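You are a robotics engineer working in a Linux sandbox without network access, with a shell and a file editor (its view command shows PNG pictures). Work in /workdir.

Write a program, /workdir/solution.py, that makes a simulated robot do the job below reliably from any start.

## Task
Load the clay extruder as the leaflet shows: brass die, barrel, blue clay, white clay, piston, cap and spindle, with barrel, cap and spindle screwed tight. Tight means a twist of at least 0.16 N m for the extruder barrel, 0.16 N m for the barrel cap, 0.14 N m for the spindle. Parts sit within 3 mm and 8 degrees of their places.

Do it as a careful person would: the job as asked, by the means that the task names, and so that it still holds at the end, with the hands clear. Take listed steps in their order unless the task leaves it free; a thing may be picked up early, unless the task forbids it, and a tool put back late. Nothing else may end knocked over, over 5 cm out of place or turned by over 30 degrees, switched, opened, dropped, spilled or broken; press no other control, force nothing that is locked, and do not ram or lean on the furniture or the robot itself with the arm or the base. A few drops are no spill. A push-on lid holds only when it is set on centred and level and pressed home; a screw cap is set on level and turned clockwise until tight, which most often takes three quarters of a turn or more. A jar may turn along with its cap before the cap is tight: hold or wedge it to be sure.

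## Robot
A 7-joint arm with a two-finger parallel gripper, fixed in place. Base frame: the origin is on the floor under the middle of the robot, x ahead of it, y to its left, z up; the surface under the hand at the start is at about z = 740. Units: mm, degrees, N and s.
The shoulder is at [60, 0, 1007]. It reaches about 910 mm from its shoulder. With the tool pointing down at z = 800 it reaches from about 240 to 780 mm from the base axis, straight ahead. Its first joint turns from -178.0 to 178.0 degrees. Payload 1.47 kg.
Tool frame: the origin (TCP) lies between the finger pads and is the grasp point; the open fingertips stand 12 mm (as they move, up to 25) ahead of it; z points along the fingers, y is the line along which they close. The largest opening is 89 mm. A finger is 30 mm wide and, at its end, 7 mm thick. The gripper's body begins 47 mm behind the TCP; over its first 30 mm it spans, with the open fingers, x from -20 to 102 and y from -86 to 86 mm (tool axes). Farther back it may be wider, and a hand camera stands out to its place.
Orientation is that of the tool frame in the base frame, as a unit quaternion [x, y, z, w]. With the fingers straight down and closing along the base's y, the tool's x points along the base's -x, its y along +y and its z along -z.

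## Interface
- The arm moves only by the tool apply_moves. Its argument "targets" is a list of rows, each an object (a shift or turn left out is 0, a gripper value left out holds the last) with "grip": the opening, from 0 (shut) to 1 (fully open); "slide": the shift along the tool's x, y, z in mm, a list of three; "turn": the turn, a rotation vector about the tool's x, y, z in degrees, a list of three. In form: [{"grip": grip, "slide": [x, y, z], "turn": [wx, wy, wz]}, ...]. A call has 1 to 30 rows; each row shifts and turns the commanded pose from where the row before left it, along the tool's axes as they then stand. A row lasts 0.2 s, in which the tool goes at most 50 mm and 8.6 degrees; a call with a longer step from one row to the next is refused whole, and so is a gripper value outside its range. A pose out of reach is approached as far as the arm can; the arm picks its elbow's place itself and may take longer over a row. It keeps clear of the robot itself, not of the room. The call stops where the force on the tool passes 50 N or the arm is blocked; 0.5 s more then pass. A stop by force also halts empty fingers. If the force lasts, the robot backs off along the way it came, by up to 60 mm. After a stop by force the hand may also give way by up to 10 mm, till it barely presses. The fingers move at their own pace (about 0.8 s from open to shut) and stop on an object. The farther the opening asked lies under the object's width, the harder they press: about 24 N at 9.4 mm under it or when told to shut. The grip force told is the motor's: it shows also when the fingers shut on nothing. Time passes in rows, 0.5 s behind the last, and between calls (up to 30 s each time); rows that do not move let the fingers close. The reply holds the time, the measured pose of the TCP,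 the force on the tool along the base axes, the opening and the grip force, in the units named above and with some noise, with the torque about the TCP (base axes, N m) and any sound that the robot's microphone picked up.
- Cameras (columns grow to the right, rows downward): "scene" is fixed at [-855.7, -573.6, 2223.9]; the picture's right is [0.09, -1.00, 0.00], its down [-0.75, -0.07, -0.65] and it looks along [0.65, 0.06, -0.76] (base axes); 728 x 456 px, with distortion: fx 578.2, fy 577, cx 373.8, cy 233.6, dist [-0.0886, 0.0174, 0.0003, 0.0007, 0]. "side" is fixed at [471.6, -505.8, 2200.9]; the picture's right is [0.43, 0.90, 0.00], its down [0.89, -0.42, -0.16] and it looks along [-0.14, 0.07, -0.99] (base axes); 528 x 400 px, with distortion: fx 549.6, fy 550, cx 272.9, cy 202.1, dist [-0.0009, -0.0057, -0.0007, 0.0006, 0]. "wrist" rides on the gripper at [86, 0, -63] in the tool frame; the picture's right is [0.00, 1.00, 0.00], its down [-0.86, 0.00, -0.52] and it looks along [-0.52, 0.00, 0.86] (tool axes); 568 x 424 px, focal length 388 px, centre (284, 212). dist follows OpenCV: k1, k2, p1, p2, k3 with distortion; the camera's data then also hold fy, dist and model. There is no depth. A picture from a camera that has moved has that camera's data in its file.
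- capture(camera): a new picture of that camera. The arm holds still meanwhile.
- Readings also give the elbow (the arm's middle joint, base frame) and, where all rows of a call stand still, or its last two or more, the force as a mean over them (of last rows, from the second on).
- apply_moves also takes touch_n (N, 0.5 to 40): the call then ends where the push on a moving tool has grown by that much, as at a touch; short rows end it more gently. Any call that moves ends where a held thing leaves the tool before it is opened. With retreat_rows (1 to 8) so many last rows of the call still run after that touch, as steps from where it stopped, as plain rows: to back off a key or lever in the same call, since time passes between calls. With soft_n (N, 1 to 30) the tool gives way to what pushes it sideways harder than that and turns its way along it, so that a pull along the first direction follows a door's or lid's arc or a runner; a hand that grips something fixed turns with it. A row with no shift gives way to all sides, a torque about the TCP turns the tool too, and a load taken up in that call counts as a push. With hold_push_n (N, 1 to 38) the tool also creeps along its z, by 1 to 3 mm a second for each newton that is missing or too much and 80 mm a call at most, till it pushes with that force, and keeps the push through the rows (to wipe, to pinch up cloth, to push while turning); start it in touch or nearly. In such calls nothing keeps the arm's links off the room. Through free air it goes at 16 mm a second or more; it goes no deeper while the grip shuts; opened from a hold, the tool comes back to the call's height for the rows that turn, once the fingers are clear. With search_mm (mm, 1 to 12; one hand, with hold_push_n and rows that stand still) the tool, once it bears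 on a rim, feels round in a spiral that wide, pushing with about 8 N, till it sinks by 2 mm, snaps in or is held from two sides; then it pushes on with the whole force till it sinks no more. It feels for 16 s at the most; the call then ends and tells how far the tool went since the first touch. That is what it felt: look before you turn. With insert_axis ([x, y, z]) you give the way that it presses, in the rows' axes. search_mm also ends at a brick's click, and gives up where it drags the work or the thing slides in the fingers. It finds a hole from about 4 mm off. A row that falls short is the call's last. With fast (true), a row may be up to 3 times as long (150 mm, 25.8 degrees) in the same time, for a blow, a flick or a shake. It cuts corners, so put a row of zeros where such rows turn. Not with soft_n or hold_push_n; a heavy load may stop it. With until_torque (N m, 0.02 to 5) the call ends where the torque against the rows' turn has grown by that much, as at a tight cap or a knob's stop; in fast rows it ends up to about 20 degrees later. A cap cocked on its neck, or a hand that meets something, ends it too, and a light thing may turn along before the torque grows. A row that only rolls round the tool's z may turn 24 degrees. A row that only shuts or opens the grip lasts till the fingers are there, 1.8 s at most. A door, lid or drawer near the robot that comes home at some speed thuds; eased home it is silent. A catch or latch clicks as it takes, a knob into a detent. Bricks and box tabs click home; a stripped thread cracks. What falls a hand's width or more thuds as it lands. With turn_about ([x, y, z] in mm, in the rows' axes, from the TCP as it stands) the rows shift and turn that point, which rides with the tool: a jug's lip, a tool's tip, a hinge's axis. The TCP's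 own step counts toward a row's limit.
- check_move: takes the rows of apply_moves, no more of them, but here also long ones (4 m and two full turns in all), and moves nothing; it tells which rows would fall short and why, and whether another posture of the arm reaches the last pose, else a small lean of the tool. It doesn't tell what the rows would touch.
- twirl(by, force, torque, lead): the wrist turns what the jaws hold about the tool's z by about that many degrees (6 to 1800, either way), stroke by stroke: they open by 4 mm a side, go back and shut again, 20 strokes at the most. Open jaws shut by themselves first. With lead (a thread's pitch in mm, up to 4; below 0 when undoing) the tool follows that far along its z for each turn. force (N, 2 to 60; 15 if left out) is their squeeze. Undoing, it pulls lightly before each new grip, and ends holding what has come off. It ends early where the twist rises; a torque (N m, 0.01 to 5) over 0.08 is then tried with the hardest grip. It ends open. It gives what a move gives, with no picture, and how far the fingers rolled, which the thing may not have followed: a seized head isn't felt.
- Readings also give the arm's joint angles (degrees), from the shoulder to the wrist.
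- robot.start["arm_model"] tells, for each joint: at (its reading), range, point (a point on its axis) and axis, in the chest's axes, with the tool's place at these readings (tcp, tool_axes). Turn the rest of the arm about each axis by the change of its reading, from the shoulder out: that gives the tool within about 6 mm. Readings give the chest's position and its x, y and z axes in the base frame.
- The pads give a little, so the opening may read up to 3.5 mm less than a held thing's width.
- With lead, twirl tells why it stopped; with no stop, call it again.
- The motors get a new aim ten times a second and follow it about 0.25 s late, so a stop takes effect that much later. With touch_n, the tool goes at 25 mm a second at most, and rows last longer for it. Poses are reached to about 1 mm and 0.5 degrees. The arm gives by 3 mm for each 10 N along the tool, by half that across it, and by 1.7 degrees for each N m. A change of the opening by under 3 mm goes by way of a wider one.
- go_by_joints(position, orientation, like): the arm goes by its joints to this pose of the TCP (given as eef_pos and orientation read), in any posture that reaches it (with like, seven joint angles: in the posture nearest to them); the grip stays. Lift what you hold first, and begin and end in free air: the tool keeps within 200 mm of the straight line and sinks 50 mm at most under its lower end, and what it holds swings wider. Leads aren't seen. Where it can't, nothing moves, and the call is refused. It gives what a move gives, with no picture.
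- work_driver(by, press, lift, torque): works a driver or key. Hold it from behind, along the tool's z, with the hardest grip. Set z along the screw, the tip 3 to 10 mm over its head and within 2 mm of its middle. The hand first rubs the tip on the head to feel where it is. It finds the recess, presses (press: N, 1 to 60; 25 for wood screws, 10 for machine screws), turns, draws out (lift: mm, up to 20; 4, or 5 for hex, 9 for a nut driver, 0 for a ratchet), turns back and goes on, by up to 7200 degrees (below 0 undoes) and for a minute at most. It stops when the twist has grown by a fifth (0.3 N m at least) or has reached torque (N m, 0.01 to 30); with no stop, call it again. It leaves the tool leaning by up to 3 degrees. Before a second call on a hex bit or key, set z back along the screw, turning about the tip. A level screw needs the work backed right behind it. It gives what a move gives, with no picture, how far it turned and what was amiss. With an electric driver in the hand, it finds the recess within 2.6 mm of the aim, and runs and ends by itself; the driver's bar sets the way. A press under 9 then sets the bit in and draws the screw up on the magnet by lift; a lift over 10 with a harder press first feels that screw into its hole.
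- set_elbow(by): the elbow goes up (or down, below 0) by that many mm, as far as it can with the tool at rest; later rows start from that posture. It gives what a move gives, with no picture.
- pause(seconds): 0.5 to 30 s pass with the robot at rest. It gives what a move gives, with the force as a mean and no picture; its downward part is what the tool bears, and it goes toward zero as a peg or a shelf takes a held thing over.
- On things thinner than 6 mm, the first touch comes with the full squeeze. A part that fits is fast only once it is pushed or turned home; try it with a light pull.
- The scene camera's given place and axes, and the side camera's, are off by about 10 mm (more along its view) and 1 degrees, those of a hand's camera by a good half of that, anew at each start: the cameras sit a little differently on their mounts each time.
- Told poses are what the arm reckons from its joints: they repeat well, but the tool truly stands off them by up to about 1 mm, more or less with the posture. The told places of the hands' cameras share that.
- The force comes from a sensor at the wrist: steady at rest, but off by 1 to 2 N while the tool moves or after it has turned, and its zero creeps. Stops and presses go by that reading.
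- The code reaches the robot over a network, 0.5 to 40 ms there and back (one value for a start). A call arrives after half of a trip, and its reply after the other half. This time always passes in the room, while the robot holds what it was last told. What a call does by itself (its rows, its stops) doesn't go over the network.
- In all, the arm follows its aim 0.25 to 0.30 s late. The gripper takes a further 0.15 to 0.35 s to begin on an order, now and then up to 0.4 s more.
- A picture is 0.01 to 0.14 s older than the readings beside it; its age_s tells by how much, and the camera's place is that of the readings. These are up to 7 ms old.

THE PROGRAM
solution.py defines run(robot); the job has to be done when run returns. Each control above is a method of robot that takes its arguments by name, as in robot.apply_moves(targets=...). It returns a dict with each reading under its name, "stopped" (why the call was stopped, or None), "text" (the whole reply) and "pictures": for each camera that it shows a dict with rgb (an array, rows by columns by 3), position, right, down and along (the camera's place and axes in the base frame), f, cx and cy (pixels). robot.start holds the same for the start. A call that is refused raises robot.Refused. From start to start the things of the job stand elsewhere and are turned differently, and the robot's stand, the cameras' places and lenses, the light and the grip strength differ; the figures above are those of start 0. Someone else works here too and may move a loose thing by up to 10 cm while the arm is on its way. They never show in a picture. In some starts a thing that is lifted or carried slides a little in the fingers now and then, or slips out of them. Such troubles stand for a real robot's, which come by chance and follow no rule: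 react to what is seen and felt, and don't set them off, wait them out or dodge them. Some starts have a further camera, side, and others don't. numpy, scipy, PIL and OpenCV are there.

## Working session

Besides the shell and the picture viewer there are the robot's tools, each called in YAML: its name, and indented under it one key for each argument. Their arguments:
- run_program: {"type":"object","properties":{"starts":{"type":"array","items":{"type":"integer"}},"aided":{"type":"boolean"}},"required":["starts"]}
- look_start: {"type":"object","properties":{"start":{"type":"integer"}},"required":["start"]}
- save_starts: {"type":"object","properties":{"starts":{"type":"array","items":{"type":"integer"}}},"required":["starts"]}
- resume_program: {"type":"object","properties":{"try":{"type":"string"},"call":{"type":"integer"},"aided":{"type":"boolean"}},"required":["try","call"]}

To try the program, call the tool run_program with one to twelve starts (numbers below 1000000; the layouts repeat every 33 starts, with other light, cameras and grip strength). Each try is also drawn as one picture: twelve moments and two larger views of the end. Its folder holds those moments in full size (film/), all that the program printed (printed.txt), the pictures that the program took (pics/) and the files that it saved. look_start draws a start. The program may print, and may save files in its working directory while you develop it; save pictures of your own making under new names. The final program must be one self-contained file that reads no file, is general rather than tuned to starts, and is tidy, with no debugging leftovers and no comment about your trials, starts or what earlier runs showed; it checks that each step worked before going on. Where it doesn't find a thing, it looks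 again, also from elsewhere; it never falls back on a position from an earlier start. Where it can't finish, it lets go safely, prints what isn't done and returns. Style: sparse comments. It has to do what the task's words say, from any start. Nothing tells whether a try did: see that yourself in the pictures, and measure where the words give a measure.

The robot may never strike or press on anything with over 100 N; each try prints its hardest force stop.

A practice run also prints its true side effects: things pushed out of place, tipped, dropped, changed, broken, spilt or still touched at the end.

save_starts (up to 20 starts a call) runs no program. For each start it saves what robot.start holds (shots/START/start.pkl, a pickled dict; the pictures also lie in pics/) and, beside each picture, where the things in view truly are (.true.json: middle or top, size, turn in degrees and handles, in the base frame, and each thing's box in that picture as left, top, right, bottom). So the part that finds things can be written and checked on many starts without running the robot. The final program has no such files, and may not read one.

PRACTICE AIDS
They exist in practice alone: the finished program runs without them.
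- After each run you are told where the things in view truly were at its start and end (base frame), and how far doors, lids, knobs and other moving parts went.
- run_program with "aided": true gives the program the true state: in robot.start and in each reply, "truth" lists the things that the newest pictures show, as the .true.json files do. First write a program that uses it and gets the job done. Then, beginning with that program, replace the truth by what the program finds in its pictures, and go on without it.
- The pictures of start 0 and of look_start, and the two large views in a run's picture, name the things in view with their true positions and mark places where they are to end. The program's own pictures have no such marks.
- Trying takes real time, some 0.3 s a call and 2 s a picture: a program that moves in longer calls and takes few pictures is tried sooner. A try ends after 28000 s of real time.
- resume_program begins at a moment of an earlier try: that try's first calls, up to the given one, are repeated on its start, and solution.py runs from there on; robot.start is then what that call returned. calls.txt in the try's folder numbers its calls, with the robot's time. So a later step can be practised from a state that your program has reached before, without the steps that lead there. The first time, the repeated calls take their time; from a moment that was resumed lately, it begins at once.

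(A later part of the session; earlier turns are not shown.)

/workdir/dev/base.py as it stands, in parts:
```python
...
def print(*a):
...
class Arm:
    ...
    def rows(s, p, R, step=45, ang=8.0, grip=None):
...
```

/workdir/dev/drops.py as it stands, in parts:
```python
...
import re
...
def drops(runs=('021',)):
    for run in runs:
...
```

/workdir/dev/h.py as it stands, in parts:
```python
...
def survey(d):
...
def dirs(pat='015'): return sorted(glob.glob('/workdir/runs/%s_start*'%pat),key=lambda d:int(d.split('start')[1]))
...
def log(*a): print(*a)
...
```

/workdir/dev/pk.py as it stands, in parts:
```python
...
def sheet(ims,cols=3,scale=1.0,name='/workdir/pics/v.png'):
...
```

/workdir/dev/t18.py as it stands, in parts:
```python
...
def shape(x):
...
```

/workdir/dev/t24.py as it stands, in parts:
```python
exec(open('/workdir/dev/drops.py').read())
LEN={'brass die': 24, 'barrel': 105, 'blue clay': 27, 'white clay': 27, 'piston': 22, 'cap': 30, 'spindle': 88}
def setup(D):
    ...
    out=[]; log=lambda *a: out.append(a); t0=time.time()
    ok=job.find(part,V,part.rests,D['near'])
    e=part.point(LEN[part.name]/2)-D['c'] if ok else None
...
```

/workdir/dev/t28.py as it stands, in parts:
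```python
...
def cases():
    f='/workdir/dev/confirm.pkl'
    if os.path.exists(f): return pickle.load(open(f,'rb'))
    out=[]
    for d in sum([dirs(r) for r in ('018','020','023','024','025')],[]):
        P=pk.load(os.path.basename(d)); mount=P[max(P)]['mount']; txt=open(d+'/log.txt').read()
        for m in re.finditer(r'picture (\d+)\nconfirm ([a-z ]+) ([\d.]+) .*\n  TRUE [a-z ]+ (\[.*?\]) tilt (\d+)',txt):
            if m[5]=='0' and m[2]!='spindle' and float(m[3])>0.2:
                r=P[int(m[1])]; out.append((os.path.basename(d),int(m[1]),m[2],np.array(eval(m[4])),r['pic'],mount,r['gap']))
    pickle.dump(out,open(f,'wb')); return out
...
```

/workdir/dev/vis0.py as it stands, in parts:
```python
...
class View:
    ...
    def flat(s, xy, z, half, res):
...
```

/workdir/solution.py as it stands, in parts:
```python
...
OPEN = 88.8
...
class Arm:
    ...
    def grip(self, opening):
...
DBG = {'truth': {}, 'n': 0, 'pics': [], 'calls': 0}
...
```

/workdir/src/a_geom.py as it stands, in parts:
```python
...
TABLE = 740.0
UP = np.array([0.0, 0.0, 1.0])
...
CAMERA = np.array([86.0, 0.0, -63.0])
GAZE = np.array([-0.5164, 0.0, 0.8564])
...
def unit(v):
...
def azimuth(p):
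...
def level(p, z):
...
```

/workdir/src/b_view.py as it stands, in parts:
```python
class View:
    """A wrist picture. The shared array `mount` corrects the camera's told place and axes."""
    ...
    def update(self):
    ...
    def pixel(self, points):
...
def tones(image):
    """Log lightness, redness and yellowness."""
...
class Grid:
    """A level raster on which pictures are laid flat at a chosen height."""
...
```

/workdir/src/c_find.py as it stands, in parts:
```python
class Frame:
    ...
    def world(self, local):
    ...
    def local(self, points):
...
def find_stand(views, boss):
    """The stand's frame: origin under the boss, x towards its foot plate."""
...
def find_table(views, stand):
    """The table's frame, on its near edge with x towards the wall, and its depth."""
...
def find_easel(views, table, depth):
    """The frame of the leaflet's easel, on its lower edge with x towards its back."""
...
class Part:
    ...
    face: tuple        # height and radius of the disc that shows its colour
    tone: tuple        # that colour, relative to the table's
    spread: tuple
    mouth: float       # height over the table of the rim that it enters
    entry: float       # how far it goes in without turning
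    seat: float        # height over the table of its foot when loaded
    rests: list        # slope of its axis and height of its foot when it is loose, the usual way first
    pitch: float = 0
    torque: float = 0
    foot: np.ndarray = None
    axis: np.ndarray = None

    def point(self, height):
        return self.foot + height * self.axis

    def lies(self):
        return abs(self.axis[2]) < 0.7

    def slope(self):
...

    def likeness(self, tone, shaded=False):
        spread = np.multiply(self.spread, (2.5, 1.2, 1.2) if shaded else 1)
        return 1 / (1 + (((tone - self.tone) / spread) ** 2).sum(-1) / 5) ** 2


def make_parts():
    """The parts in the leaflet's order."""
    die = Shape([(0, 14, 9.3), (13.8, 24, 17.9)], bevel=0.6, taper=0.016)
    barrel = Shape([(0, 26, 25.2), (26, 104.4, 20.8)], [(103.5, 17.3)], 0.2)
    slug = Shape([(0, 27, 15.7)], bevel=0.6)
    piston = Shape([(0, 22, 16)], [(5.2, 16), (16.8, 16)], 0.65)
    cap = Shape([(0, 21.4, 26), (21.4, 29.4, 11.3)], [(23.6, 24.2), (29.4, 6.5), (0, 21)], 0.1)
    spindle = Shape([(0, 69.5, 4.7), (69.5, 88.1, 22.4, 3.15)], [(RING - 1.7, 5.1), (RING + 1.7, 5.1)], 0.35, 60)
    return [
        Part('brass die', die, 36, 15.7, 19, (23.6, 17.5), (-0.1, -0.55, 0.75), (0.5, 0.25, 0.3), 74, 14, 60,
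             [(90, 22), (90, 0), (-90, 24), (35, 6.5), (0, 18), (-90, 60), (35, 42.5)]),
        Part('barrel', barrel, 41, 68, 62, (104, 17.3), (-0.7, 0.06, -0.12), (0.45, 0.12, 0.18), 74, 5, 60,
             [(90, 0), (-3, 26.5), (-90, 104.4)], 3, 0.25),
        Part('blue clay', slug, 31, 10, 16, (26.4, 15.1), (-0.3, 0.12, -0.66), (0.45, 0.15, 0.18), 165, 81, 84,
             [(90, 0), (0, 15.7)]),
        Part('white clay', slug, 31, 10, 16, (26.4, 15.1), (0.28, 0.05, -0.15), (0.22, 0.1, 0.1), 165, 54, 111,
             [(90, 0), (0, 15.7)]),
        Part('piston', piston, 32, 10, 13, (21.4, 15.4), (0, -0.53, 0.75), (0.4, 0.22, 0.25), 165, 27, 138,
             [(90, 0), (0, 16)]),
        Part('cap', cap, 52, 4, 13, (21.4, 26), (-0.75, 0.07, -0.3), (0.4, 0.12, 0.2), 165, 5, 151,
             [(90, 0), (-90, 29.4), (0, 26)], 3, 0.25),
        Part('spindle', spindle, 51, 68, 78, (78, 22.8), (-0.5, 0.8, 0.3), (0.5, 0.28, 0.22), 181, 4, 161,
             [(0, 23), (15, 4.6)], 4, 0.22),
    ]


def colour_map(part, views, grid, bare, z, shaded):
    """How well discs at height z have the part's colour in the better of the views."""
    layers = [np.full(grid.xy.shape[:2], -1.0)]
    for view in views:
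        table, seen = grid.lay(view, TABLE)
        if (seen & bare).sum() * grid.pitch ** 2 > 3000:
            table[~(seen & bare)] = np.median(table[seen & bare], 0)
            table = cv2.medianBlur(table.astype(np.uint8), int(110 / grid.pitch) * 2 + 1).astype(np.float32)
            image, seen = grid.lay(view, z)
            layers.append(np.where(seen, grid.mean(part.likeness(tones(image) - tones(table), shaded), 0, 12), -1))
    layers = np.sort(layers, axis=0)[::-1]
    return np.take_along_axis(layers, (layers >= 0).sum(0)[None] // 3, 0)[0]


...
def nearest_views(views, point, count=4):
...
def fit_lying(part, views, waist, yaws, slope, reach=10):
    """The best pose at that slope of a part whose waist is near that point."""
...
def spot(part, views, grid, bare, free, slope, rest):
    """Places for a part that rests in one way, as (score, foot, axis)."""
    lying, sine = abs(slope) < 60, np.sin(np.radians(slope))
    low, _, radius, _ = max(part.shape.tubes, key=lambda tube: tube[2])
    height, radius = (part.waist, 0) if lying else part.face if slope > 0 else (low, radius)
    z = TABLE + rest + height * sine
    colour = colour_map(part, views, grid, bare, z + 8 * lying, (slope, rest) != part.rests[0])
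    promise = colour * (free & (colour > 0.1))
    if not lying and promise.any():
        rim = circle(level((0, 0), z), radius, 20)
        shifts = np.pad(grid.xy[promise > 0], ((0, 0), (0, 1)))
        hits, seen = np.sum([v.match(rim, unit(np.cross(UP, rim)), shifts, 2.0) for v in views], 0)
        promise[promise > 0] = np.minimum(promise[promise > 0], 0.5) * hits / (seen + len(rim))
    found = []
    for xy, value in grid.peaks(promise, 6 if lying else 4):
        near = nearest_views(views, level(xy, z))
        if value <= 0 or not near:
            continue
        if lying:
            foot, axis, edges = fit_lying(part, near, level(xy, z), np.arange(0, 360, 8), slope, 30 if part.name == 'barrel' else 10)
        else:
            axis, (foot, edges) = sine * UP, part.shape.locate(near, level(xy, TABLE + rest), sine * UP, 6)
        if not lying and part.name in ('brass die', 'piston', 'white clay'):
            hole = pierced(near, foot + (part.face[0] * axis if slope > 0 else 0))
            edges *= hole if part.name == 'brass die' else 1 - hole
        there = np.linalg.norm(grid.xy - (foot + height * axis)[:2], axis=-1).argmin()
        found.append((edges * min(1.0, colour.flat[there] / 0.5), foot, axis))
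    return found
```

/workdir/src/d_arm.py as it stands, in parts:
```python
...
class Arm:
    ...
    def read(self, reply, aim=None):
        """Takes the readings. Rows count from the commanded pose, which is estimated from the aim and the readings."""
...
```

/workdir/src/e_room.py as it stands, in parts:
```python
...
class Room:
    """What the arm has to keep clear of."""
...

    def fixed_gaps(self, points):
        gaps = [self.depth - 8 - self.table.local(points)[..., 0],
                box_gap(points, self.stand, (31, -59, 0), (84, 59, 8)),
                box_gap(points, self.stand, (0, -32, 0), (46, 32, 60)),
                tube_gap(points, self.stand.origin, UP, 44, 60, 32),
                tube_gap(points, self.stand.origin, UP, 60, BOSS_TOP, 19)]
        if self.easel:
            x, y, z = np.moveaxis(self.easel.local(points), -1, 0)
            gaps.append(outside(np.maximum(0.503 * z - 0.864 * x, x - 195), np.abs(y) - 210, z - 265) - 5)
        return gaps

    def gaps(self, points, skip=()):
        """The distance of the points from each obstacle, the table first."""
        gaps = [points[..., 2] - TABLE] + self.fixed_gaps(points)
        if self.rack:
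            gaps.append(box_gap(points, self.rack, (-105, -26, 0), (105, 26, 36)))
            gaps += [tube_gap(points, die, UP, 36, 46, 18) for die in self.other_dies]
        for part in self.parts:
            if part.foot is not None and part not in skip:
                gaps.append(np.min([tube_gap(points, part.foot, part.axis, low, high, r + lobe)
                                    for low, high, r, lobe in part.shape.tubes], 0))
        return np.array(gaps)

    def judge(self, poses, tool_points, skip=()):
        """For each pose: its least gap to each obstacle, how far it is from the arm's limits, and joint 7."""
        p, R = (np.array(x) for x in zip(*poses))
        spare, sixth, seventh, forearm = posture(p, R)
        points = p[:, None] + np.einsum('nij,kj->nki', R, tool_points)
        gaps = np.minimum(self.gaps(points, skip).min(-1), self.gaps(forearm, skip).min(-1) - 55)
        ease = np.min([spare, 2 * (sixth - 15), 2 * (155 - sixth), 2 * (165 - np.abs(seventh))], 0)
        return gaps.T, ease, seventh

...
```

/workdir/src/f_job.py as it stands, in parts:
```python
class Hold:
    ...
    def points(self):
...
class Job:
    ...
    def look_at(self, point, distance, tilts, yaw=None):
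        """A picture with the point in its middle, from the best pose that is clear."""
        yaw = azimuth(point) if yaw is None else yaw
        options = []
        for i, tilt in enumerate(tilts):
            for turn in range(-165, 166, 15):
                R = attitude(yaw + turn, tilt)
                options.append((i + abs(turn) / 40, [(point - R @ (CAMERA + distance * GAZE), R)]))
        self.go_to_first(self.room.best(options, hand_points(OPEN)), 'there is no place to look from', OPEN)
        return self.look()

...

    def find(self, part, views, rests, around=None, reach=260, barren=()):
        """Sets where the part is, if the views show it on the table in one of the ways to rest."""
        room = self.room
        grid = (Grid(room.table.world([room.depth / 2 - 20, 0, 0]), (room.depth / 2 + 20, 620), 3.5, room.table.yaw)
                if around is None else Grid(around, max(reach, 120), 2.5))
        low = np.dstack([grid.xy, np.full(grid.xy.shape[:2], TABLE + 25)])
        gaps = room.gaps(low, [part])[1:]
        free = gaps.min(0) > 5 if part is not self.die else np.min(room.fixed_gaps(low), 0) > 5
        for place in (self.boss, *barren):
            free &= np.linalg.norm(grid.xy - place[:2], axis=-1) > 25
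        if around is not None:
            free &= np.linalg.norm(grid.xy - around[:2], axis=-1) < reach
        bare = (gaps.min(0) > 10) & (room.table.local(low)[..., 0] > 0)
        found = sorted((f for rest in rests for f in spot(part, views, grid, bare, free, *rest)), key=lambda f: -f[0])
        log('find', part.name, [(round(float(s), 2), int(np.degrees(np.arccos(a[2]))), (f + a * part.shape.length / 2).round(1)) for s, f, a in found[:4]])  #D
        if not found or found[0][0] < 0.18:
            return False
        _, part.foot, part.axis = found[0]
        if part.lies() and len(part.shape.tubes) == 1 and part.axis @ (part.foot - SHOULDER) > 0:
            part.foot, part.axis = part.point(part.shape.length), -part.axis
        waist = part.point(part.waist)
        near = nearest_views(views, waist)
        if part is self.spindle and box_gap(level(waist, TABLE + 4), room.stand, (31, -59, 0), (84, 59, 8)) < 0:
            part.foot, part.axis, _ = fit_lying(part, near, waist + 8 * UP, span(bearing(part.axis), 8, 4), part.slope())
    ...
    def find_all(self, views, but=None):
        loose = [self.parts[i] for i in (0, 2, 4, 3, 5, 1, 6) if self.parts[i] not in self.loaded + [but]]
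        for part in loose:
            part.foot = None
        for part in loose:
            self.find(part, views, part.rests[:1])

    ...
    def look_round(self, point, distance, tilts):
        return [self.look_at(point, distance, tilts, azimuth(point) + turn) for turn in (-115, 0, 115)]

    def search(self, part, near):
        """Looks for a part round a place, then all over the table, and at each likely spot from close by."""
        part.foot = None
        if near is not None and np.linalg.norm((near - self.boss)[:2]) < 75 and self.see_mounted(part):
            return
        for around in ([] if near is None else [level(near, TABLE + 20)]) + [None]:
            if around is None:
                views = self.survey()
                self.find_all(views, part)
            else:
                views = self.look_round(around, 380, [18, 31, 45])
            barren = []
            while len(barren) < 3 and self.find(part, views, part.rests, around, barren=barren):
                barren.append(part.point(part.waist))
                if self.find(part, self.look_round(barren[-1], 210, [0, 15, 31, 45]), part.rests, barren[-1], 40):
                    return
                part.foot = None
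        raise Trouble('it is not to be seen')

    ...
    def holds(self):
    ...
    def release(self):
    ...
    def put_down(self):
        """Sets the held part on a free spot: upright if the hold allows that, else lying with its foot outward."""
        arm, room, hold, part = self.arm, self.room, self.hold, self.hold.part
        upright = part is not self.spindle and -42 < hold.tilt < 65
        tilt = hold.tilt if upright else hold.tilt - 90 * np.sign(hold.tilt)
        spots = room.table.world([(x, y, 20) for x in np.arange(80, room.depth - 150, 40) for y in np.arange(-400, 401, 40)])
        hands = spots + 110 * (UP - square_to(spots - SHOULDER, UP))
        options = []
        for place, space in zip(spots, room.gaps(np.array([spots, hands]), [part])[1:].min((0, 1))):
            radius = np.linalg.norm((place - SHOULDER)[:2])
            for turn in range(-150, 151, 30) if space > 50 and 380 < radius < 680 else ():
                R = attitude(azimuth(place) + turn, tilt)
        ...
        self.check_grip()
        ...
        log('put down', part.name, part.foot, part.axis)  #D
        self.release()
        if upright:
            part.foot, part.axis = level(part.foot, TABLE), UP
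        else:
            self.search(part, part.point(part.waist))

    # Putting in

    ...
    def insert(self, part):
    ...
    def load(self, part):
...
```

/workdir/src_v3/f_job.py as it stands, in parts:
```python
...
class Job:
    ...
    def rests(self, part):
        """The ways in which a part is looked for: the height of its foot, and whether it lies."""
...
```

```bash
cd /workdir && cp -r src src_v4 && cat > dev/ed.py <<'E'
def ed(f, *pairs):
    f='/workdir/src/'+f; s=open(f).read()
    for old,new in zip(pairs[::2],pairs[1::2]):
        assert s.count(old)==1,(s.count(old),old)
        s=s.replace(old,new)
    open(f,'w').write(s)
E
python3 - <<'E'
import sys; sys.path.insert(0,'/workdir/dev')
from ed import ed
ed('c_find.py',
"""    torque: float = 0
    foot""","""    torque: float = 0
    flank: tuple = None  # colour and spread of its side, where they differ
    foot""",
"""    def likeness(self, tone, shaded=False):
        spread = np.multiply(self.spread, (2.5, 1.2, 1.2) if shaded else 1)
        return 1 / (1 + (((tone - self.tone) / spread) ** 2).sum(-1) / 5) ** 2
""","""    def likeness(self, tone, shaded=False, lying=False):
        wanted, spread = self.tone, np.multiply(self.spread, (2.5, 1.2, 1.2) if shaded else 1)
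        if lying and self.flank:
            wanted, spread = self.flank
        return 1 / (1 + (((tone - wanted) / spread) ** 2).sum(-1) / 5) ** 2
""",
"[(90, 0), (-3, 26.5), (-90, 104.4)], 3, 0.25),","[(90, 0), (-3, 26.5), (-90, 104.4)], 3, 0.25, ((0.22, 0.08, -0.2), (0.35, 0.06, 0.08))),",
"def colour_map(part, views, grid, bare, z, shaded):","def colour_map(part, views, grid, bare, z, *look):",
"part.likeness(tones(image) - tones(table), shaded), 0, 12)","part.likeness(tones(image) - tones(table), *look), 0, 12)",
"z + 8 * lying, (slope, rest) != part.rests[0])","z + 8 * lying, (slope, rest) != part.rests[0], lying)",
"found.append((edges * min(1.0, colour.flat[there] / 0.5), foot, axis))","found.append((edges * min(1.0, colour.flat[there] / 0.5) * free.flat[there], foot, axis))",
)
ed('e_room.py',
"""        if self.rack:
            gaps.append""","""        if self.rack and self.rack not in skip:
            gaps.append""",
"""    def fixed_gaps(self, points):
        gaps = [self.depth - 8 - self.table.local(points)[..., 0],
""","""    def gaps(self, points, skip=()):
        \"\"\"The distance of the points from each obstacle, the table first.\"\"\"
        gaps = [points[..., 2] - TABLE, self.depth - 8 - self.table.local(points)[..., 0],
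""",
"""        return gaps

    def gaps(self, points, skip=()):
        \"\"\"The distance of the points from each obstacle, the table first.\"\"\"
        gaps = [points[..., 2] - TABLE] + self.fixed_gaps(points)
""","",
"""    def judge(self""","""    def hides(self, point, eye):
        line = point + np.arange(25, np.linalg.norm(eye - point), 12)[:, None] * unit(eye - point)
        return self.gaps(line)[1:].min() < 10

    def judge(self""")
ed('f_job.py',
"""                options.append((i + abs(turn) / 40, [(point - R @ (CAMERA + distance * GAZE), R)]))
""","""                eye = point - distance * R @ GAZE
                options.append((i + abs(turn) / 40 + 5 * self.room.hides(point, eye), [(eye - R @ CAMERA, R)]))
""",
"""        gaps = room.gaps(low, [part])[1:]
        free = gaps.min(0) > 5 if part is not self.die else np.min(room.fixed_gaps(low), 0) > 5
""","""        on_table = room.table.local(low)[..., 0] > 0
        bare = on_table & (room.gaps(low, [part])[1:].min(0) > 10)
        free = on_table & (room.gaps(low, [part] + [room.rack] * (part is self.die))[1:].min(0) > 5)
""",
"""        bare = (gaps.min(0) > 10) & (room.table.local(low)[..., 0] > 0)
""","",
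"""        return [self.look_at(point, distance, tilts, azimuth(point) + turn) for turn in (-115, 0, 115)]
""","""        views = []
        for turn in (-115, 0, 115):
            with suppress(Trouble):
                views.append(self.look_at(point, distance, tilts, azimuth(point) + turn))
        return views

    def inspect(self, part, point):
        part.foot = None
        return self.find(part, self.look_round(point, 210, [0, 15, 31, 45]), part.rests, point, 40)
""",
"""                if self.find(part, self.look_round(barren[-1], 210, [0, 15, 31, 45]), part.rests, barren[-1], 40):
                    return
                part.foot = None
""","""                if self.inspect(part, barren[-1]):
                    return
""",
"""        for place, space in zip(spots, room.gaps(np.array([spots, hands]), [part])[1:].min((0, 1))):
""","""        spaces = np.minimum(room.gaps(np.array([spots, hands]), [part])[1:].min((0, 1)), room.table.local(spots)[:, 0])
        for place, space in zip(spots, spaces):
""",
"""        self.release()
        if upright:
            part.foot, part.axis = level(part.foot, TABLE), UP
        else:
            self.search(part, part.point(part.waist))
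""","""        self.release()
        waist = part.point(part.waist)
        if upright:
            part.foot, part.axis = level(part.foot, TABLE), UP
        elif not self.inspect(part, waist):
            self.search(part, waist)
""")
E
sed -n '/^class Room/,/def judge/p' src/e_room.py | head -40; cat dev/t8.py; python3 dev/t24.py | cut -c1-170
```

```text
class Room:
    """What the arm has to keep clear of."""

    def __init__(self, stand, table, depth, parts):
        self.stand, self.table, self.depth, self.parts = stand, table, depth, parts
        self.easel = self.rack = None
        self.other_dies = []

    def gaps(self, points, skip=()):
        """The distance of the points from each obstacle, the table first."""
        gaps = [points[..., 2] - TABLE, self.depth - 8 - self.table.local(points)[..., 0],
                box_gap(points, self.stand, (31, -59, 0), (84, 59, 8)),
                box_gap(points, self.stand, (0, -32, 0), (46, 32, 60)),
                tube_gap(points, self.stand.origin, UP, 44, 60, 32),
                tube_gap(points, self.stand.origin, UP, 60, BOSS_TOP, 19)]
        if self.easel:
            x, y, z = np.moveaxis(self.easel.local(points), -1, 0)
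            gaps.append(outside(np.maximum(0.503 * z - 0.864 * x, x - 195), np.abs(y) - 210, z - 265) - 5)
        if self.rack and self.rack not in skip:
            gaps.append(box_gap(points, self.rack, (-105, -26, 0), (105, 26, 36)))
            gaps += [tube_gap(points, die, UP, 36, 46, 18) for die in self.other_dies]
        for part in self.parts:
            if part.foot is not None and part not in skip:
                gaps.append(np.min([tube_gap(points, part.foot, part.axis, low, high, r + lobe)
                                    for low, high, r, lobe in part.shape.tubes], 0))
        return np.array(gaps)

    def hides(self, point, eye):
        line = point + np.arange(25, np.linalg.norm(eye - point), 12)[:, None] * unit(eye - point)
        return self.gaps(line)[1:].min() < 10

    def judge(self, poses, tool_points, skip=()):
exec(open('/workdir/dev/h.py').read())
NAMES=['brass die','extruder barrel','blue clay slug','white clay slug','piston','barrel cap','spindle']; LEN=[24,105,27,27,22,30,88]
sets=[]
for d in dirs(): V,b,T=survey(d); sets.append((d[-2:],V,b,T))
for d in ('016_start0','016_start3'):
    P,b=runviews(d); T={}; N=[n for n in P if n<=(16 if d[-1]=='0' else 18)]
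    for n in N: T.update({t['name']:t for t in P[n]['truth']})
    sets.append((d,[P[n]['view'] for n in N][-16:],b,T))
for d,V,b,T in sets:
    st=find_stand(V[:5],b); tb=Frame(st.world([-200,0,0]),st.yaw); L=T['leaflet']; es=Frame(np.array(L['centre'])-96.5*heading(L['yaw']+90),L['yaw']+90)
    grid=Grid(tb.world([262,0,0]),(300,620),3.5,tb.yaw); free=None; loc=tb.local(np.dstack([grid.xy,0*grid.xy[...,0]]))
    def allowed(xy):
        q=es.local(np.dstack([xy,0*xy[...,0]])); return ~((q[...,0]>0)&(np.abs(q[...,1])<210))&(np.linalg.norm(xy-b[:2],axis=-1)>25)
    out=[]; t0=time.time()
    for p,n,l in list(zip(make_parts(),NAMES,LEN)):
        r=spot(p,V,grid,allowed(grid.xy)&(loc[...,0]>0),allowed(grid.xy),763 if n=='spindle' else 762 if n=='brass die' else 740,n=='spindle')
        e=[np.linalg.norm((f+a*l/2-T[n]['centre'])[:2]) for s,f,a in r]
        wrong=[s for (s,f,a),x in zip(r,e) if x>8]
        out.append('%s %.2f/%.2f e%.0f'%(p.name[:4],r[0][0],max(wrong+[0]),e[0]))
    print(d[-2:],' | '.join(out),'%.1fs'%(time.time()-t0))
4 brass die 180 | ('err', [-1.1, -0.1, 0.0], 'tilt 180') [(0.4, 180, 1), (0.39, 55, 4), (0.35, 55, 224), (0.32, 55, 212)] 4s
4 barrel 65 | False [(0.17, 93, 12), (0.15, 180, 213), (0.14, 0, 214), (0.09, 93, 40)] 11s
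4 blue clay 91 | False [(0.14, 90, 515), (0.11, 90, 671), (0.08, 90, 527), (0.05, 0, 513)] 1s
4 white clay 0 | ('err', [-1.0, 0.2, 0.5], 'tilt 0') [(0.42, 0, 1), (0.27, 90, 195), (0.22, 90, 4), (0.2, 0, 194)] 2s
4 cap 0 | ('err', [-0.7, -0.3, 0.0], 'tilt 0') [(0.4, 0, 0), (0.31, 180, 2), (0.11, 90, 23), (0.09, 90, 137)] 4s
4 spindle 75 | ('err', [-1.3, 1.1, -0.0], 'tilt 75') [(0.34, 75, 1), (0.19, 90, 8), (0.13, 75, 330), (0.11, 90, 323)] 8s
8 brass die 180 | ('err', [1.1, -2.5, 1.4], 'tilt 55') [(0.41, 55, 2), (0.39, 180, 0), (0.29, 180, 12), (0.28, 55, 12)] 5s
8 blue clay 91 | ('err', [-0.2, -0.3, -0.3], 'tilt 90') [(0.43, 90, 0), (0.33, 0, 0), (0.13, 90, 173), (0.11, 90, 179)] 2s
8 white clay 91 | ('err', [-0.4, -0.3, -0.3], 'tilt 90') [(0.42, 90, 0), (0.31, 90, 306), (0.28, 0, 2), (0.26, 90, 295)] 2s
8 piston 180 | ('err', [1.3, -1.3, 0.0], 'tilt 0') [(0.39, 0, 1), (0.24, 90, 5), (0.0, 90, 465), (0.0, 90, 293)] 2s
8 cap 0 | ('err', [0.9, -0.2, 0.0], 'tilt 0') [(0.37, 0, 0), (0.34, 180, 0), (0.3, 180, 164), (0.18, 0, 167)] 4s
9 brass die 55 | ('err', [-5.2, 2.6, 36.4], 'tilt 55') [(0.3, 55, 5), (0.26, 55, 5), (0.15, 90, 21), (0.11, 90, 305)] 6s
9 blue clay 91 | ('err', [-0.1, 0.4, -0.3], 'tilt 90') [(0.38, 90, 0), (0.32, 0, 2), (0.15, 90, 100), (0.12, 0, 109)] 2s
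9 white clay 91 | ('err', [-0.5, 0.9, -0.3], 'tilt 90') [(0.34, 90, 1), (0.28, 90, 167), (0.25, 0, 2), (0.22, 0, 176)] 2s
9 cap 0 | ('err', [-0.1, 0.7, 0.0], 'tilt 0') [(0.42, 0, 0), (0.34, 180, 2), (0.14, 90, 18), (0.14, 90, 182)] 3s
9 spindle 75 | ('err', [-0.5, 3.0, -0.0], 'tilt 75') [(0.32, 75, 3), (0.32, 75, 3), (0.25, 75, 272), (0.22, 90, 6)] 7s
10 brass die 90 | False [(0.15, 55, 5), (0.14, 55, 142), (0.14, 55, 9), (0.1, 90, 19)] 6s
10 barrel 58 | False [(0.16, 93, 8), (0.14, 180, 41), (0.13, 180, 305), (0.11, 0, 310)] 13s
10 blue clay 0 | ('err', [-1.4, -1.5, 0.5], 'tilt 0') [(0.52, 0, 2), (0.21, 90, 4), (0.11, 90, 286), (0.1, 0, 288)] 2s
10 white clay 180 | ('err', [-2.6, -1.3, 0.5], 'tilt 0') [(0.55, 0, 2), (0.22, 90, 126), (0.19, 90, 2), (0.17, 90, 157)] 2s
10 piston 0 | ('err', [-2.5, 0.5, 0.0], 'tilt 0') [(0.55, 0, 2), (0.12, 90, 12), (0.02, 90, 170), (0.02, 90, 186)] 2s
10 cap 180 | ('err', [-0.6, -1.9, -0.6], 'tilt 180') [(0.41, 180, 1), (0.26, 0, 2), (0.16, 90, 2), (0.07, 180, 103)] 4s
10 spindle 75 | False [(0.05, 75, 127), (0.03, 90, 170), (0.0, 90, 135), (0.0, 90, 14)] 5s
11 white clay 91 | ('err', [-0.4, 1.5, -0.3], 'tilt 90') [(0.35, 90, 1), (0.3, 0, 1), (0.04, 0, 101), (0.04, 0, 317)] 2s
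11 piston 90 | ('err', [0.1, 0.8, 0.0], 'tilt 90') [(0.29, 90, 0), (0.25, 0, 7), (0.01, 0, 159), (0.01, 0, 149)] 2s
11 cap 0 | ('err', [-0.1, 0.6, 0.0], 'tilt 0') [(0.37, 0, 0), (0.3, 180, 2), (0.12, 90, 17), (0.12, 180, 270)] 4s
11 spindle 75 | ('err', [0.5, -0.7, -0.0], 'tilt 75') [(0.36, 75, 0), (0.25, 75, 112), (0.25, 90, 4), (0.19, 90, 79)] 6s
```

```bash
cd /workdir && python3 - <<'E'
import sys; sys.path.insert(0,'/workdir/dev')
from ed import ed
ed('c_find.py',"[(90, 0), (-3, 26.5), (-90, 104.4)], 3, 0.25, ((0.22, 0.08, -0.2), (0.35, 0.06, 0.08))),",
"[(90, 0), (-3, 26.5), (-90, 104.4), (28, 22.3), (-28, 67.4)], 3, 0.25, ((0.22, 0.08, -0.2), (0.35, 0.06, 0.08))),")
E
cat > dev/t30.py <<'E'
# regression: initial mapping + finder on saved surveys (runs given as args; 015 = old surveys)
exec(open('/workdir/dev/h.py').read())
import re
NAMES=['brass die','extruder barrel','blue clay slug','white clay slug','piston','barrel cap','spindle']; LEN=[24,105,27,27,22,30,88]
def sets():
    for run in sys.argv[1:]:
        for d in dirs(run):
            if run=='015': V,b,T=survey(d); yield d,V,b,T; continue
            P=pk.load(os.path.basename(d)); txt=open(d+'/log.txt').read()
            n=int(re.findall(r'picture (\d+)',txt[:txt.index('\nfind ')])[-1]); mount=P[n]['mount']; T={}
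            for k in range(1,n+1): T.update({t['name']:t for t in P[k]['truth'] or []})
            yield d,[View(P[k]['pic'],mount) for k in range(n-15,n+1)],P[n]['boss'],T
for d,V,b,T in sets():
    job=Job.__new__(Job); job.parts=make_parts(); job.die, job.barrel, job.spindle = job.parts[0], job.parts[1], job.parts[-1]; job.boss=b; job.loaded=[]
    st=find_stand(V[:5],b); tb,dep=find_table(V[5:],st); job.room=Room(st,tb,dep,job.parts); job.room.easel=find_easel(V[5:],tb,dep)
    out={}; log=lambda *a: out.update({a[1]:a[2]}); job.find_all(V); res=[]
    for p,n,l in zip(job.parts,NAMES,LEN):
        f=out[p.name]; c=np.array(T[n]['centre']) if n in T else f[0][2]
        res.append('%.2f/%.2f e%.0f'%(f[0][0],max([s for s,_,x in f if np.linalg.norm((x-c)[:2])>8]+[0]),np.linalg.norm((f[0][2]-c)[:2])) if f else 'NONE')
    L=T.get('leaflet'); e=job.room.easel
    print(d.split('/')[-1].replace('start',''),'|'.join(res),'dep %.0f %.0f'%(dep,tb.local(b)[0]),'easel',e and L and int(np.linalg.norm((e.world([96.5,0,0])-L['centre'])[:2])),flush=True)
E
(python3 dev/t30.py 015 > /tmp/a.txt &  python3 dev/t30.py 021 023 024 025 > /tmp/b.txt; wait); cat /tmp/a.txt /tmp/b.txt; python3 dev/t24.py barrel | cut -c1-170
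```

```text
015_0 0.48/0.00 e1|0.25/0.08 e1|0.55/0.12 e1|0.45/0.19 e2|0.44/0.16 e2|0.40/0.08 e2|0.30/0.11 e2 dep 564 200 easel 1
015_1 0.53/0.00 e1|0.33/0.08 e1|0.55/0.11 e2|0.49/0.18 e0|0.43/0.02 e0|0.40/0.12 e1|0.30/0.16 e2 dep 564 200 easel 1
015_2 0.42/0.00 e1|0.28/0.04 e1|0.49/0.10 e1|0.49/0.13 e0|0.43/0.06 e2|0.36/0.10 e1|0.29/0.12 e1 dep 566 200 easel 0
015_3 0.48/0.00 e1|0.31/0.03 e1|0.55/0.11 e1|0.47/0.13 e1|0.41/0.02 e1|0.38/0.10 e0|0.33/0.13 e1 dep 564 200 easel 0
015_5 0.41/0.00 e3|0.32/0.07 e2|0.50/0.12 e2|0.46/0.10 e3|0.41/0.02 e2|0.36/0.08 e2|0.28/0.13 e2 dep 564 200 easel 2
015_6 0.38/0.00 e2|0.27/0.07 e1|0.50/0.13 e1|0.48/0.11 e1|0.41/0.01 e1|0.39/0.09 e1|0.32/0.12 e1 dep 564 200 easel 2
015_7 0.51/0.00 e1|0.36/0.07 e2|0.58/0.12 e1|0.50/0.11 e1|0.51/0.01 e1|0.41/0.10 e2|0.30/0.16 e1 dep 548 200 easel 1
015_14 0.29/0.00 e2|0.26/0.05 e2|0.45/0.11 e1|0.28/0.12 e2|0.42/0.01 e1|0.33/0.08 e2|0.25/0.13 e1 dep 568 200 easel 1
015_21 0.37/0.00 e2|0.33/0.09 e1|0.57/0.09 e1|0.44/0.17 e0|0.45/0.02 e2|0.42/0.10 e1|0.29/0.11 e2 dep 564 200 easel 1
015_23 0.53/0.00 e2|0.26/0.06 e2|0.48/0.10 e2|0.47/0.11 e2|0.48/0.03 e2|0.32/0.08 e3|0.23/0.10 e1 dep 562 198 easel 0
015_27 0.39/0.00 e1|0.30/0.05 e1|0.53/0.12 e1|0.47/0.11 e1|0.42/0.01 e1|0.41/0.12 e1|0.33/0.12 e2 dep 568 200 easel 0
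015_32 0.39/0.00 e1|0.28/0.06 e1|0.52/0.09 e1|0.44/0.12 e1|0.48/0.01 e1|0.41/0.09 e1|0.32/0.14 e2 dep 564 200 easel 1
021_4 0.37/0.05 e1|0.29/0.03 e0|0.56/0.10 e1|0.46/0.09 e1|0.42/0.02 e1|0.39/0.08 e1|0.28/0.13 e0 dep 564 198 easel 1
021_8 0.50/0.00 e1|0.47/0.06 e0|0.46/0.11 e0|0.46/0.11 e0|0.45/0.02 e0|0.38/0.29 e0|0.32/0.12 e0 dep 564 200 easel 0
021_9 0.53/0.00 e1|0.31/0.06 e1|0.53/0.11 e2|0.46/0.09 e1|0.55/0.00 e1|0.42/0.11 e0|0.31/0.09 e1 dep 564 198 easel 1
021_10 0.36/0.00 e3|0.29/0.09 e1|0.52/0.09 e3|0.39/0.14 e1|0.34/0.06 e2|0.39/0.10 e2|0.29/0.13 e2 dep 562 200 easel 3
021_11 0.45/0.00 e1|0.31/0.06 e1|0.51/0.13 e1|0.48/0.13 e1|0.46/0.02 e1|0.41/0.08 e0|0.29/0.13 e0 dep 564 200 easel 1
023_1 0.54/0.00 e1|0.33/0.07 e1|0.53/0.11 e2|0.50/0.10 e1|0.42/0.02 e1|0.40/0.10 e1|0.29/0.16 e1 dep 562 200 easel 0
023_3 0.41/0.00 e2|0.30/0.02 e1|0.52/0.12 e1|0.45/0.12 e1|0.38/0.01 e2|0.32/0.09 e1|0.32/0.12 e1 dep 566 202 easel 1
023_5 0.34/0.02 e2|0.31/0.06 e3|0.48/0.12 e2|0.46/0.07 e3|0.42/0.01 e2|0.36/0.09 e2|0.25/0.12 e3 dep 564 200 easel 0
023_6 0.38/0.00 e2|0.23/0.04 e2|0.49/0.13 e2|0.44/0.14 e2|0.38/0.01 e1|0.40/0.10 e2|0.29/0.15 e1 dep 562 198 easel 1
023_21 0.29/0.00 e3|0.34/0.10 e1|0.48/0.09 e3|0.42/0.07 e2|0.46/0.02 e3|0.30/0.12 e2|0.25/0.10 e1 dep 568 202 easel 2
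023_32 0.38/0.00 e0|0.28/0.05 e1|0.52/0.10 e2|0.44/0.10 e1|0.49/0.01 e2|0.38/0.10 e2|0.34/0.15 e1 dep 566 200 easel 0
024_1 0.55/0.00 e1|0.33/0.07 e1|0.53/0.11 e1|0.49/0.11 e0|0.42/0.02 e1|0.40/0.11 e1|0.29/0.17 e1 dep 564 200 easel 1
024_7 0.51/0.00 e2|0.36/0.17 e2|0.58/0.11 e1|0.51/0.09 e1|0.49/0.01 e1|0.41/0.12 e2|0.30/0.15 e2 dep 546 198 easel 1
024_12 0.53/0.00 e1|0.33/0.18 e1|0.56/0.10 e1|0.47/0.16 e0|0.44/0.03 e1|0.41/0.12 e1|0.29/0.14 e1 dep 564 198 easel 3
024_21 0.35/0.00 e1|0.35/0.08 e1|0.56/0.09 e1|0.44/0.12 e1|0.46/0.02 e2|0.33/0.11 e0|0.28/0.12 e1 dep 566 200 easel 1
025_13 0.41/0.00 e3|0.28/0.05 e2|0.52/0.10 e2|0.44/0.11 e2|0.40/0.08 e3|0.39/0.09 e2|0.30/0.11 e2 dep 564 200 easel 0
025_15 0.34/0.00 e1|0.29/0.06 e1|0.51/0.11 e1|0.40/0.17 e1|0.44/0.00 e0|0.39/0.11 e2|0.29/0.12 e1 dep 564 200 easel 1
025_16 0.42/0.00 e1|0.30/0.03 e2|0.56/0.11 e1|0.53/0.16 e1|0.52/0.06 e2|0.39/0.12 e2|0.24/0.13 e1 dep 564 200 easel 0
025_17 0.37/0.00 e0|0.33/0.09 e1|0.49/0.09 e1|0.47/0.14 e1|0.40/0.02 e1|0.37/0.11 e1|0.30/0.14 e0 dep 564 198 easel 1
4 barrel 65 | False [(0.17, 93, 12), (0.15, 180, 213), (0.14, 0, 214), (0.13, 118, 15)] 31s
10 barrel 58 | False [(0.16, 93, 8), (0.15, 118, 7), (0.14, 180, 41), (0.13, 180, 305)] 30s
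```

```bash
cd /workdir && cat > dev/t27.py <<'E'
exec(open('/workdir/dev/drops.py').read())
ims=[]
for D in drops():
    if (D['part'],D['tilt']) in (('barrel',65),('barrel',58),('brass die',90)) or (D['part']=='spindle' and D['run']=='021_start10'):
        print(D['run'],D['part'],D['c'],D['tilt'],D['boss'])
        for n in D['pics'][:3]:
            v=D['P'][n]['view']; ims.append(cv2.getRectSubPix(v.image,(200,200),tuple(map(float,np.clip(v.pixel(D['c']),0,500)))))
pk.sheet(ims,6)
E
python3 dev/t27.py
```

```text
021_start4 barrel [633. 303. 785.] 65 [476.56 342.68 814.  ]
021_start10 brass die [446. 313. 758.] 90 [475.76 271.58 814.  ]
021_start10 barrel [675. 204. 789.] 58 [475.76 271.58 814.  ]
021_start10 spindle [529. 431. 756.] 75 [475.76 271.58 814.  ]
```

View /workdir/pics/v.png

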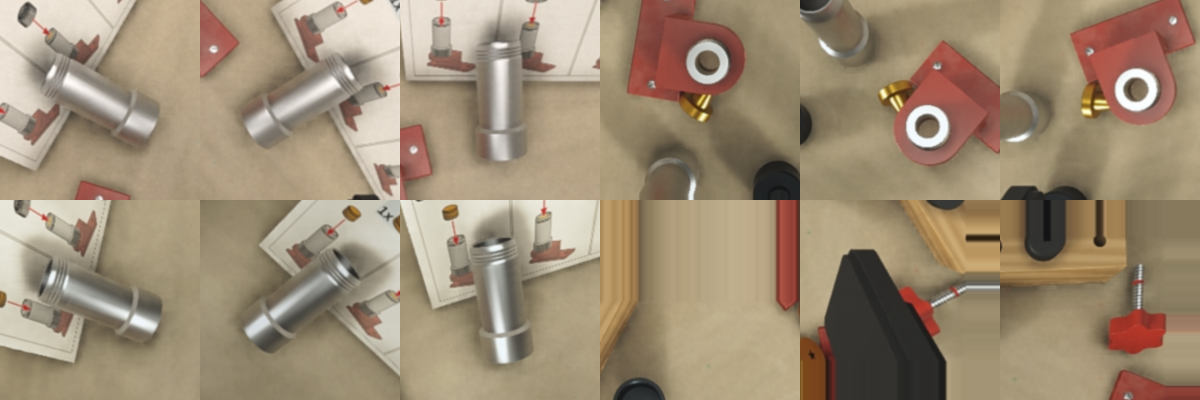

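```bash
cd /workdir && cat > dev/t27.py <<'E'
exec(open('/workdir/dev/t24.py').read())
for D in drops():
    if (D['part'],D['tilt']) in (('barrel',65),('barrel',58)):
        job=setup(D); V=[D['P'][n]['view'] for n in D['pics']]; part=job.barrel
        for slope,rest in ((28,22.3),(90-D['tilt'],22.3),(-3,26.5)):
            z=TABLE+rest+62*np.sin(np.radians(slope))
            f,a,e=fit_lying(part,nearest_views(V,D['c']),level(D['c'],z),np.arange(0,360,8),slope,30)
            grid=Grid(D['near'],260,2.5); low=np.dstack([grid.xy,np.full(grid.xy.shape[:2],TABLE+25)]); g=job.room.gaps(low)[1:].min(0)
            col=colour_map(part,V,grid,(g>10)&(job.room.table.local(low)[...,0]>0),z+8,True,True)
            there=np.linalg.norm(grid.xy-(f+62*a)[:2],axis=-1).argmin()
            print(slope,f+52*a-D['c'],'%.2f'%e,col.flat[there],g.flat[there],len(V))
E
python3 dev/t27.py
```

```text
28 [-10.21  11.08   1.71] 0.13 0.3753070831298828 33.80378163254421 3
25 [-0.08 -0.36 -0.72] 0.20 0.8627303242683411 15.791847875893374 3
-3 [-11.53   4.3  -21.22] 0.17 0.49906161427497864 21.80443749027966 3
28 [-0.56 -0.92 -2.29] 0.21 0.74774169921875 -0.03783161134097668 3
32 [-0.82 -0.41  0.86] 0.21 0.7596961855888367 1.554687436168897 3
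-3 [  2.15 -18.59 -25.22] 0.15 0.3191026449203491 8.584573280297935 3
```

```bash
cd /workdir && python3 - <<'E'
import sys; sys.path.insert(0,'/workdir/dev')
from ed import ed
ed('c_find.py',"(28, 22.3), (-28, 67.4)]","(24, 23), (32, 21.4)]")
ed('f_job.py',"def find(self, part, views, rests, around=None, reach=260, barren=()):","def find(self, part, views, rests, least, around=None, reach=260, barren=()):",
"found[0][0] < 0.18:","found[0][0] < least:",
"self.find(part, views, part.rests[:1])","self.find(part, views, part.rests[:1], 0.16)",
"part.rests, point, 40)","part.rests, 0.18, point, 40)",
"self.find(part, views, part.rests, around, barren=barren)","self.find(part, views, part.rests, 0.12, around, barren=barren)")
E
sed -i 's/job.find(part,V,part.rests,D/job.find(part,V,part.rests,0.12,D/' dev/t24.py
cat > dev/slip.py <<'E'
# simulated slips like the real ones: a part leaves the fingers once, 0.5-1.5 s after it was lifted
_follow = Arm.carry
def _slip(self, poses, opening=None, **options):
    job = DBG['job']; h = job.hold; done = DBG.setdefault('slipped', [])
    rng = DBG.setdefault('rng', np.random.default_rng(int(abs(self.p[0] * 100))))
    if h and len(poses) > 4 and not options and h.part not in done and job.holds():
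        done.append(h.part); k = int(rng.integers(1, min(6, len(poses) - 2)))
        rows, (p, R) = [], self.aim
        for i, (q, S) in enumerate(poses[:k + 2]):
            rows.append({'slide': (R.T @ (q - p)).tolist(), 'turn': Rot.from_matrix(R.T @ S).as_rotvec(degrees=True).tolist()})
            if i >= k - 1: rows[-1]['grip'] = min(1, (h.width + 20) / OPEN)
            p, R = q, S
        self.read(self.robot.apply_moves(targets=rows[:30])); log('SLIP', h.part.name, 'at', poses[k][0], 'row', k, 'of', len(poses)); self.grip(0)
        return 'the held thing left the tool'
    return _follow(self, poses, opening, **options)
Arm.carry = _slip
E
dev/mk.sh; cat dev/slip.py >> solution.py
```

```text
1504 solution.py
```

run_program:
  starts: [13,15,16,18]
  aided: true

```text
start 13: the program ran to its end; ended at 2230 s after 1222 calls; force stops 0; side effects: none; picture: runs/026_start13/film.png
truly, at the start (base frame, mm): brass die middle [577.0, -375.0, 774.0], turned -117.0 degrees; blue clay slug middle [363.0, -350.0, 753.0], turned -125.0 degrees; white clay slug middle [82.0, -540.0, 753.0], turned -40.0 degrees; piston middle [417.0, -311.0, 751.0], turned 21.0 degrees; extruder barrel middle [322.0, -457.0, 792.0], turned 47.0 degrees; barrel cap middle [222.0, -495.0, 755.0], turned -118.0 degrees; spindle middle [415.0, -511.0, 763.0], turned 16.0 degrees; black die middle [554.0, -419.0, 774.0], turned -117.0 degrees; steel die middle [600.0, -330.0, 774.0], turned -117.0 degrees; die rack middle [565.0, -397.0, 758.0], turned -117.0 degrees
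truly, at the end (base frame, mm): brass die middle [307.0, -513.0, 812.0], turned -150.0 degrees; blue clay slug middle [309.0, -513.0, 837.0], turned 56.0 degrees; white clay slug middle [308.0, -512.0, 864.0], turned 176.0 degrees; piston middle [307.0, -513.0, 889.0], turned -8.0 degrees; extruder barrel middle [308.0, -513.0, 853.0], turned 58.0 degrees; barrel cap middle [308.0, -513.0, 906.0], turned -16.0 degrees; spindle middle [549.0, -569.0, 784.0], turned -42.0 degrees; black die middle [554.0, -419.0, 774.0], turned -118.0 degrees; die rack middle [566.0, -396.0, 758.0], turned -118.0 degrees; steel die middle [600.0, -330.0, 774.0], turned -117.0 degrees
Not done: spindle. Stopped at the spindle: it is not to be seen

start 15: the program ran to its end; ended at 1143 s after 622 calls; force stops 0; side effects: none; picture: runs/026_start15/film.png
truly, at the start (base frame, mm): brass die middle [471.0, 595.0, 774.0], turned -43.0 degrees; blue clay slug middle [571.0, 20.0, 753.0], turned -19.0 degrees; white clay slug middle [634.0, 108.0, 753.0], turned 95.0 degrees; piston middle [403.0, 342.0, 751.0], turned 32.0 degrees; extruder barrel middle [664.0, 329.0, 792.0], turned 56.0 degrees; barrel cap middle [537.0, 198.0, 755.0], turned 111.0 degrees; spindle middle [233.0, 540.0, 763.0], turned 7.0 degrees
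truly, at the end (base frame, mm): brass die middle [513.0, 308.0, 812.0], turned -27.0 degrees; blue clay slug middle [514.0, 307.0, 837.0], turned -26.0 degrees; white clay slug middle [512.0, 308.0, 864.0], turned 134.0 degrees; piston middle [513.0, 307.0, 889.0], turned 54.0 degrees; extruder barrel middle [513.0, 308.0, 853.0], turned 37.0 degrees; barrel cap middle [513.0, 308.0, 906.0], turned 171.0 degrees; spindle middle [513.0, 308.0, 945.0], turned -164.0 degrees; black die middle [508.0, 561.0, 774.0], turned -43.0 degrees

start 16: the program ran to its end; ended at 957 s after 484 calls; force stops 0; side effects: none; picture: runs/026_start16/film.png
truly, at the start (base frame, mm): brass die middle [365.0, 532.0, 774.0], turned -46.0 degrees; blue clay slug middle [583.0, 263.0, 753.0], turned -10.0 degrees; white clay slug middle [429.0, 231.0, 753.0], turned -92.0 degrees; piston middle [205.0, 534.0, 751.0], turned 118.0 degrees; extruder barrel middle [499.0, 532.0, 792.0], turned 174.0 degrees; barrel cap middle [589.0, 102.0, 755.0], turned -49.0 degrees; spindle middle [242.0, 448.0, 763.0], turned -164.0 degrees; black die middle [399.0, 496.0, 774.0], turned -46.0 degrees; steel die middle [330.0, 568.0, 774.0], turned -46.0 degrees; die rack middle [382.0, 514.0, 758.0], turned -46.0 degrees
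truly, at the end (base frame, mm): brass die middle [337.0, 540.0, 794.0], turned 137.0 degrees; blue clay slug middle [583.0, 263.0, 753.0], turned -10.0 degrees; white clay slug middle [429.0, 231.0, 753.0], turned -92.0 degrees; piston middle [205.0, 534.0, 751.0], turned 118.0 degrees; extruder barrel middle [499.0, 532.0, 792.0], turned 174.0 degrees; barrel cap middle [589.0, 102.0, 755.0], turned -49.0 degrees; spindle middle [242.0, 448.0, 763.0], turned -164.0 degrees; black die middle [399.0, 496.0, 774.0], turned -46.0 degrees; steel die middle [330.0, 569.0, 774.0], turned -46.0 degrees; die rack middle [382.0, 514.0, 758.0], turned -46.0 degrees
Not done: brass die, barrel, blue clay, white clay, piston, cap, spindle. Stopped at the brass die: it is not to be seen

start 18: the program ran to its end; ended at 1912 s after 918 calls; force stops 0; side effects: none; picture: runs/026_start18/film.png
truly, at the start (base frame, mm): brass die middle [246.0, 436.0, 774.0], turned -56.0 degrees; blue clay slug middle [719.0, 120.0, 753.0], turned -55.0 degrees; white clay slug middle [585.0, 14.0, 753.0], turned 2.0 degrees; piston middle [245.0, 291.0, 751.0], turned 70.0 degrees; extruder barrel middle [561.0, 195.0, 792.0], turned -70.0 degrees; barrel cap middle [662.0, 179.0, 755.0], turned 47.0 degrees; spindle middle [379.0, 265.0, 763.0], turned 134.0 degrees; black die middle [273.0, 395.0, 774.0], turned -56.0 degrees; die rack middle [259.0, 416.0, 758.0], turned -56.0 degrees; steel die middle [218.0, 478.0, 774.0], turned -56.0 degrees
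truly, at the end (base frame, mm): brass die middle [478.0, 272.0, 812.0], turned 90.0 degrees; blue clay slug middle [719.0, 120.0, 753.0], turned -55.0 degrees; white clay slug middle [585.0, 14.0, 753.0], turned 2.0 degrees; piston middle [245.0, 291.0, 751.0], turned 70.0 degrees; extruder barrel middle [508.0, 141.0, 763.0], turned 155.0 degrees; barrel cap middle [666.0, 171.0, 755.0], turned 47.0 degrees; spindle middle [379.0, 265.0, 763.0], turned 134.0 degrees
Not done: barrel, blue clay, white clay, piston, cap, spindle. Stopped at the barrel: it cannot be held so that it goes in
```

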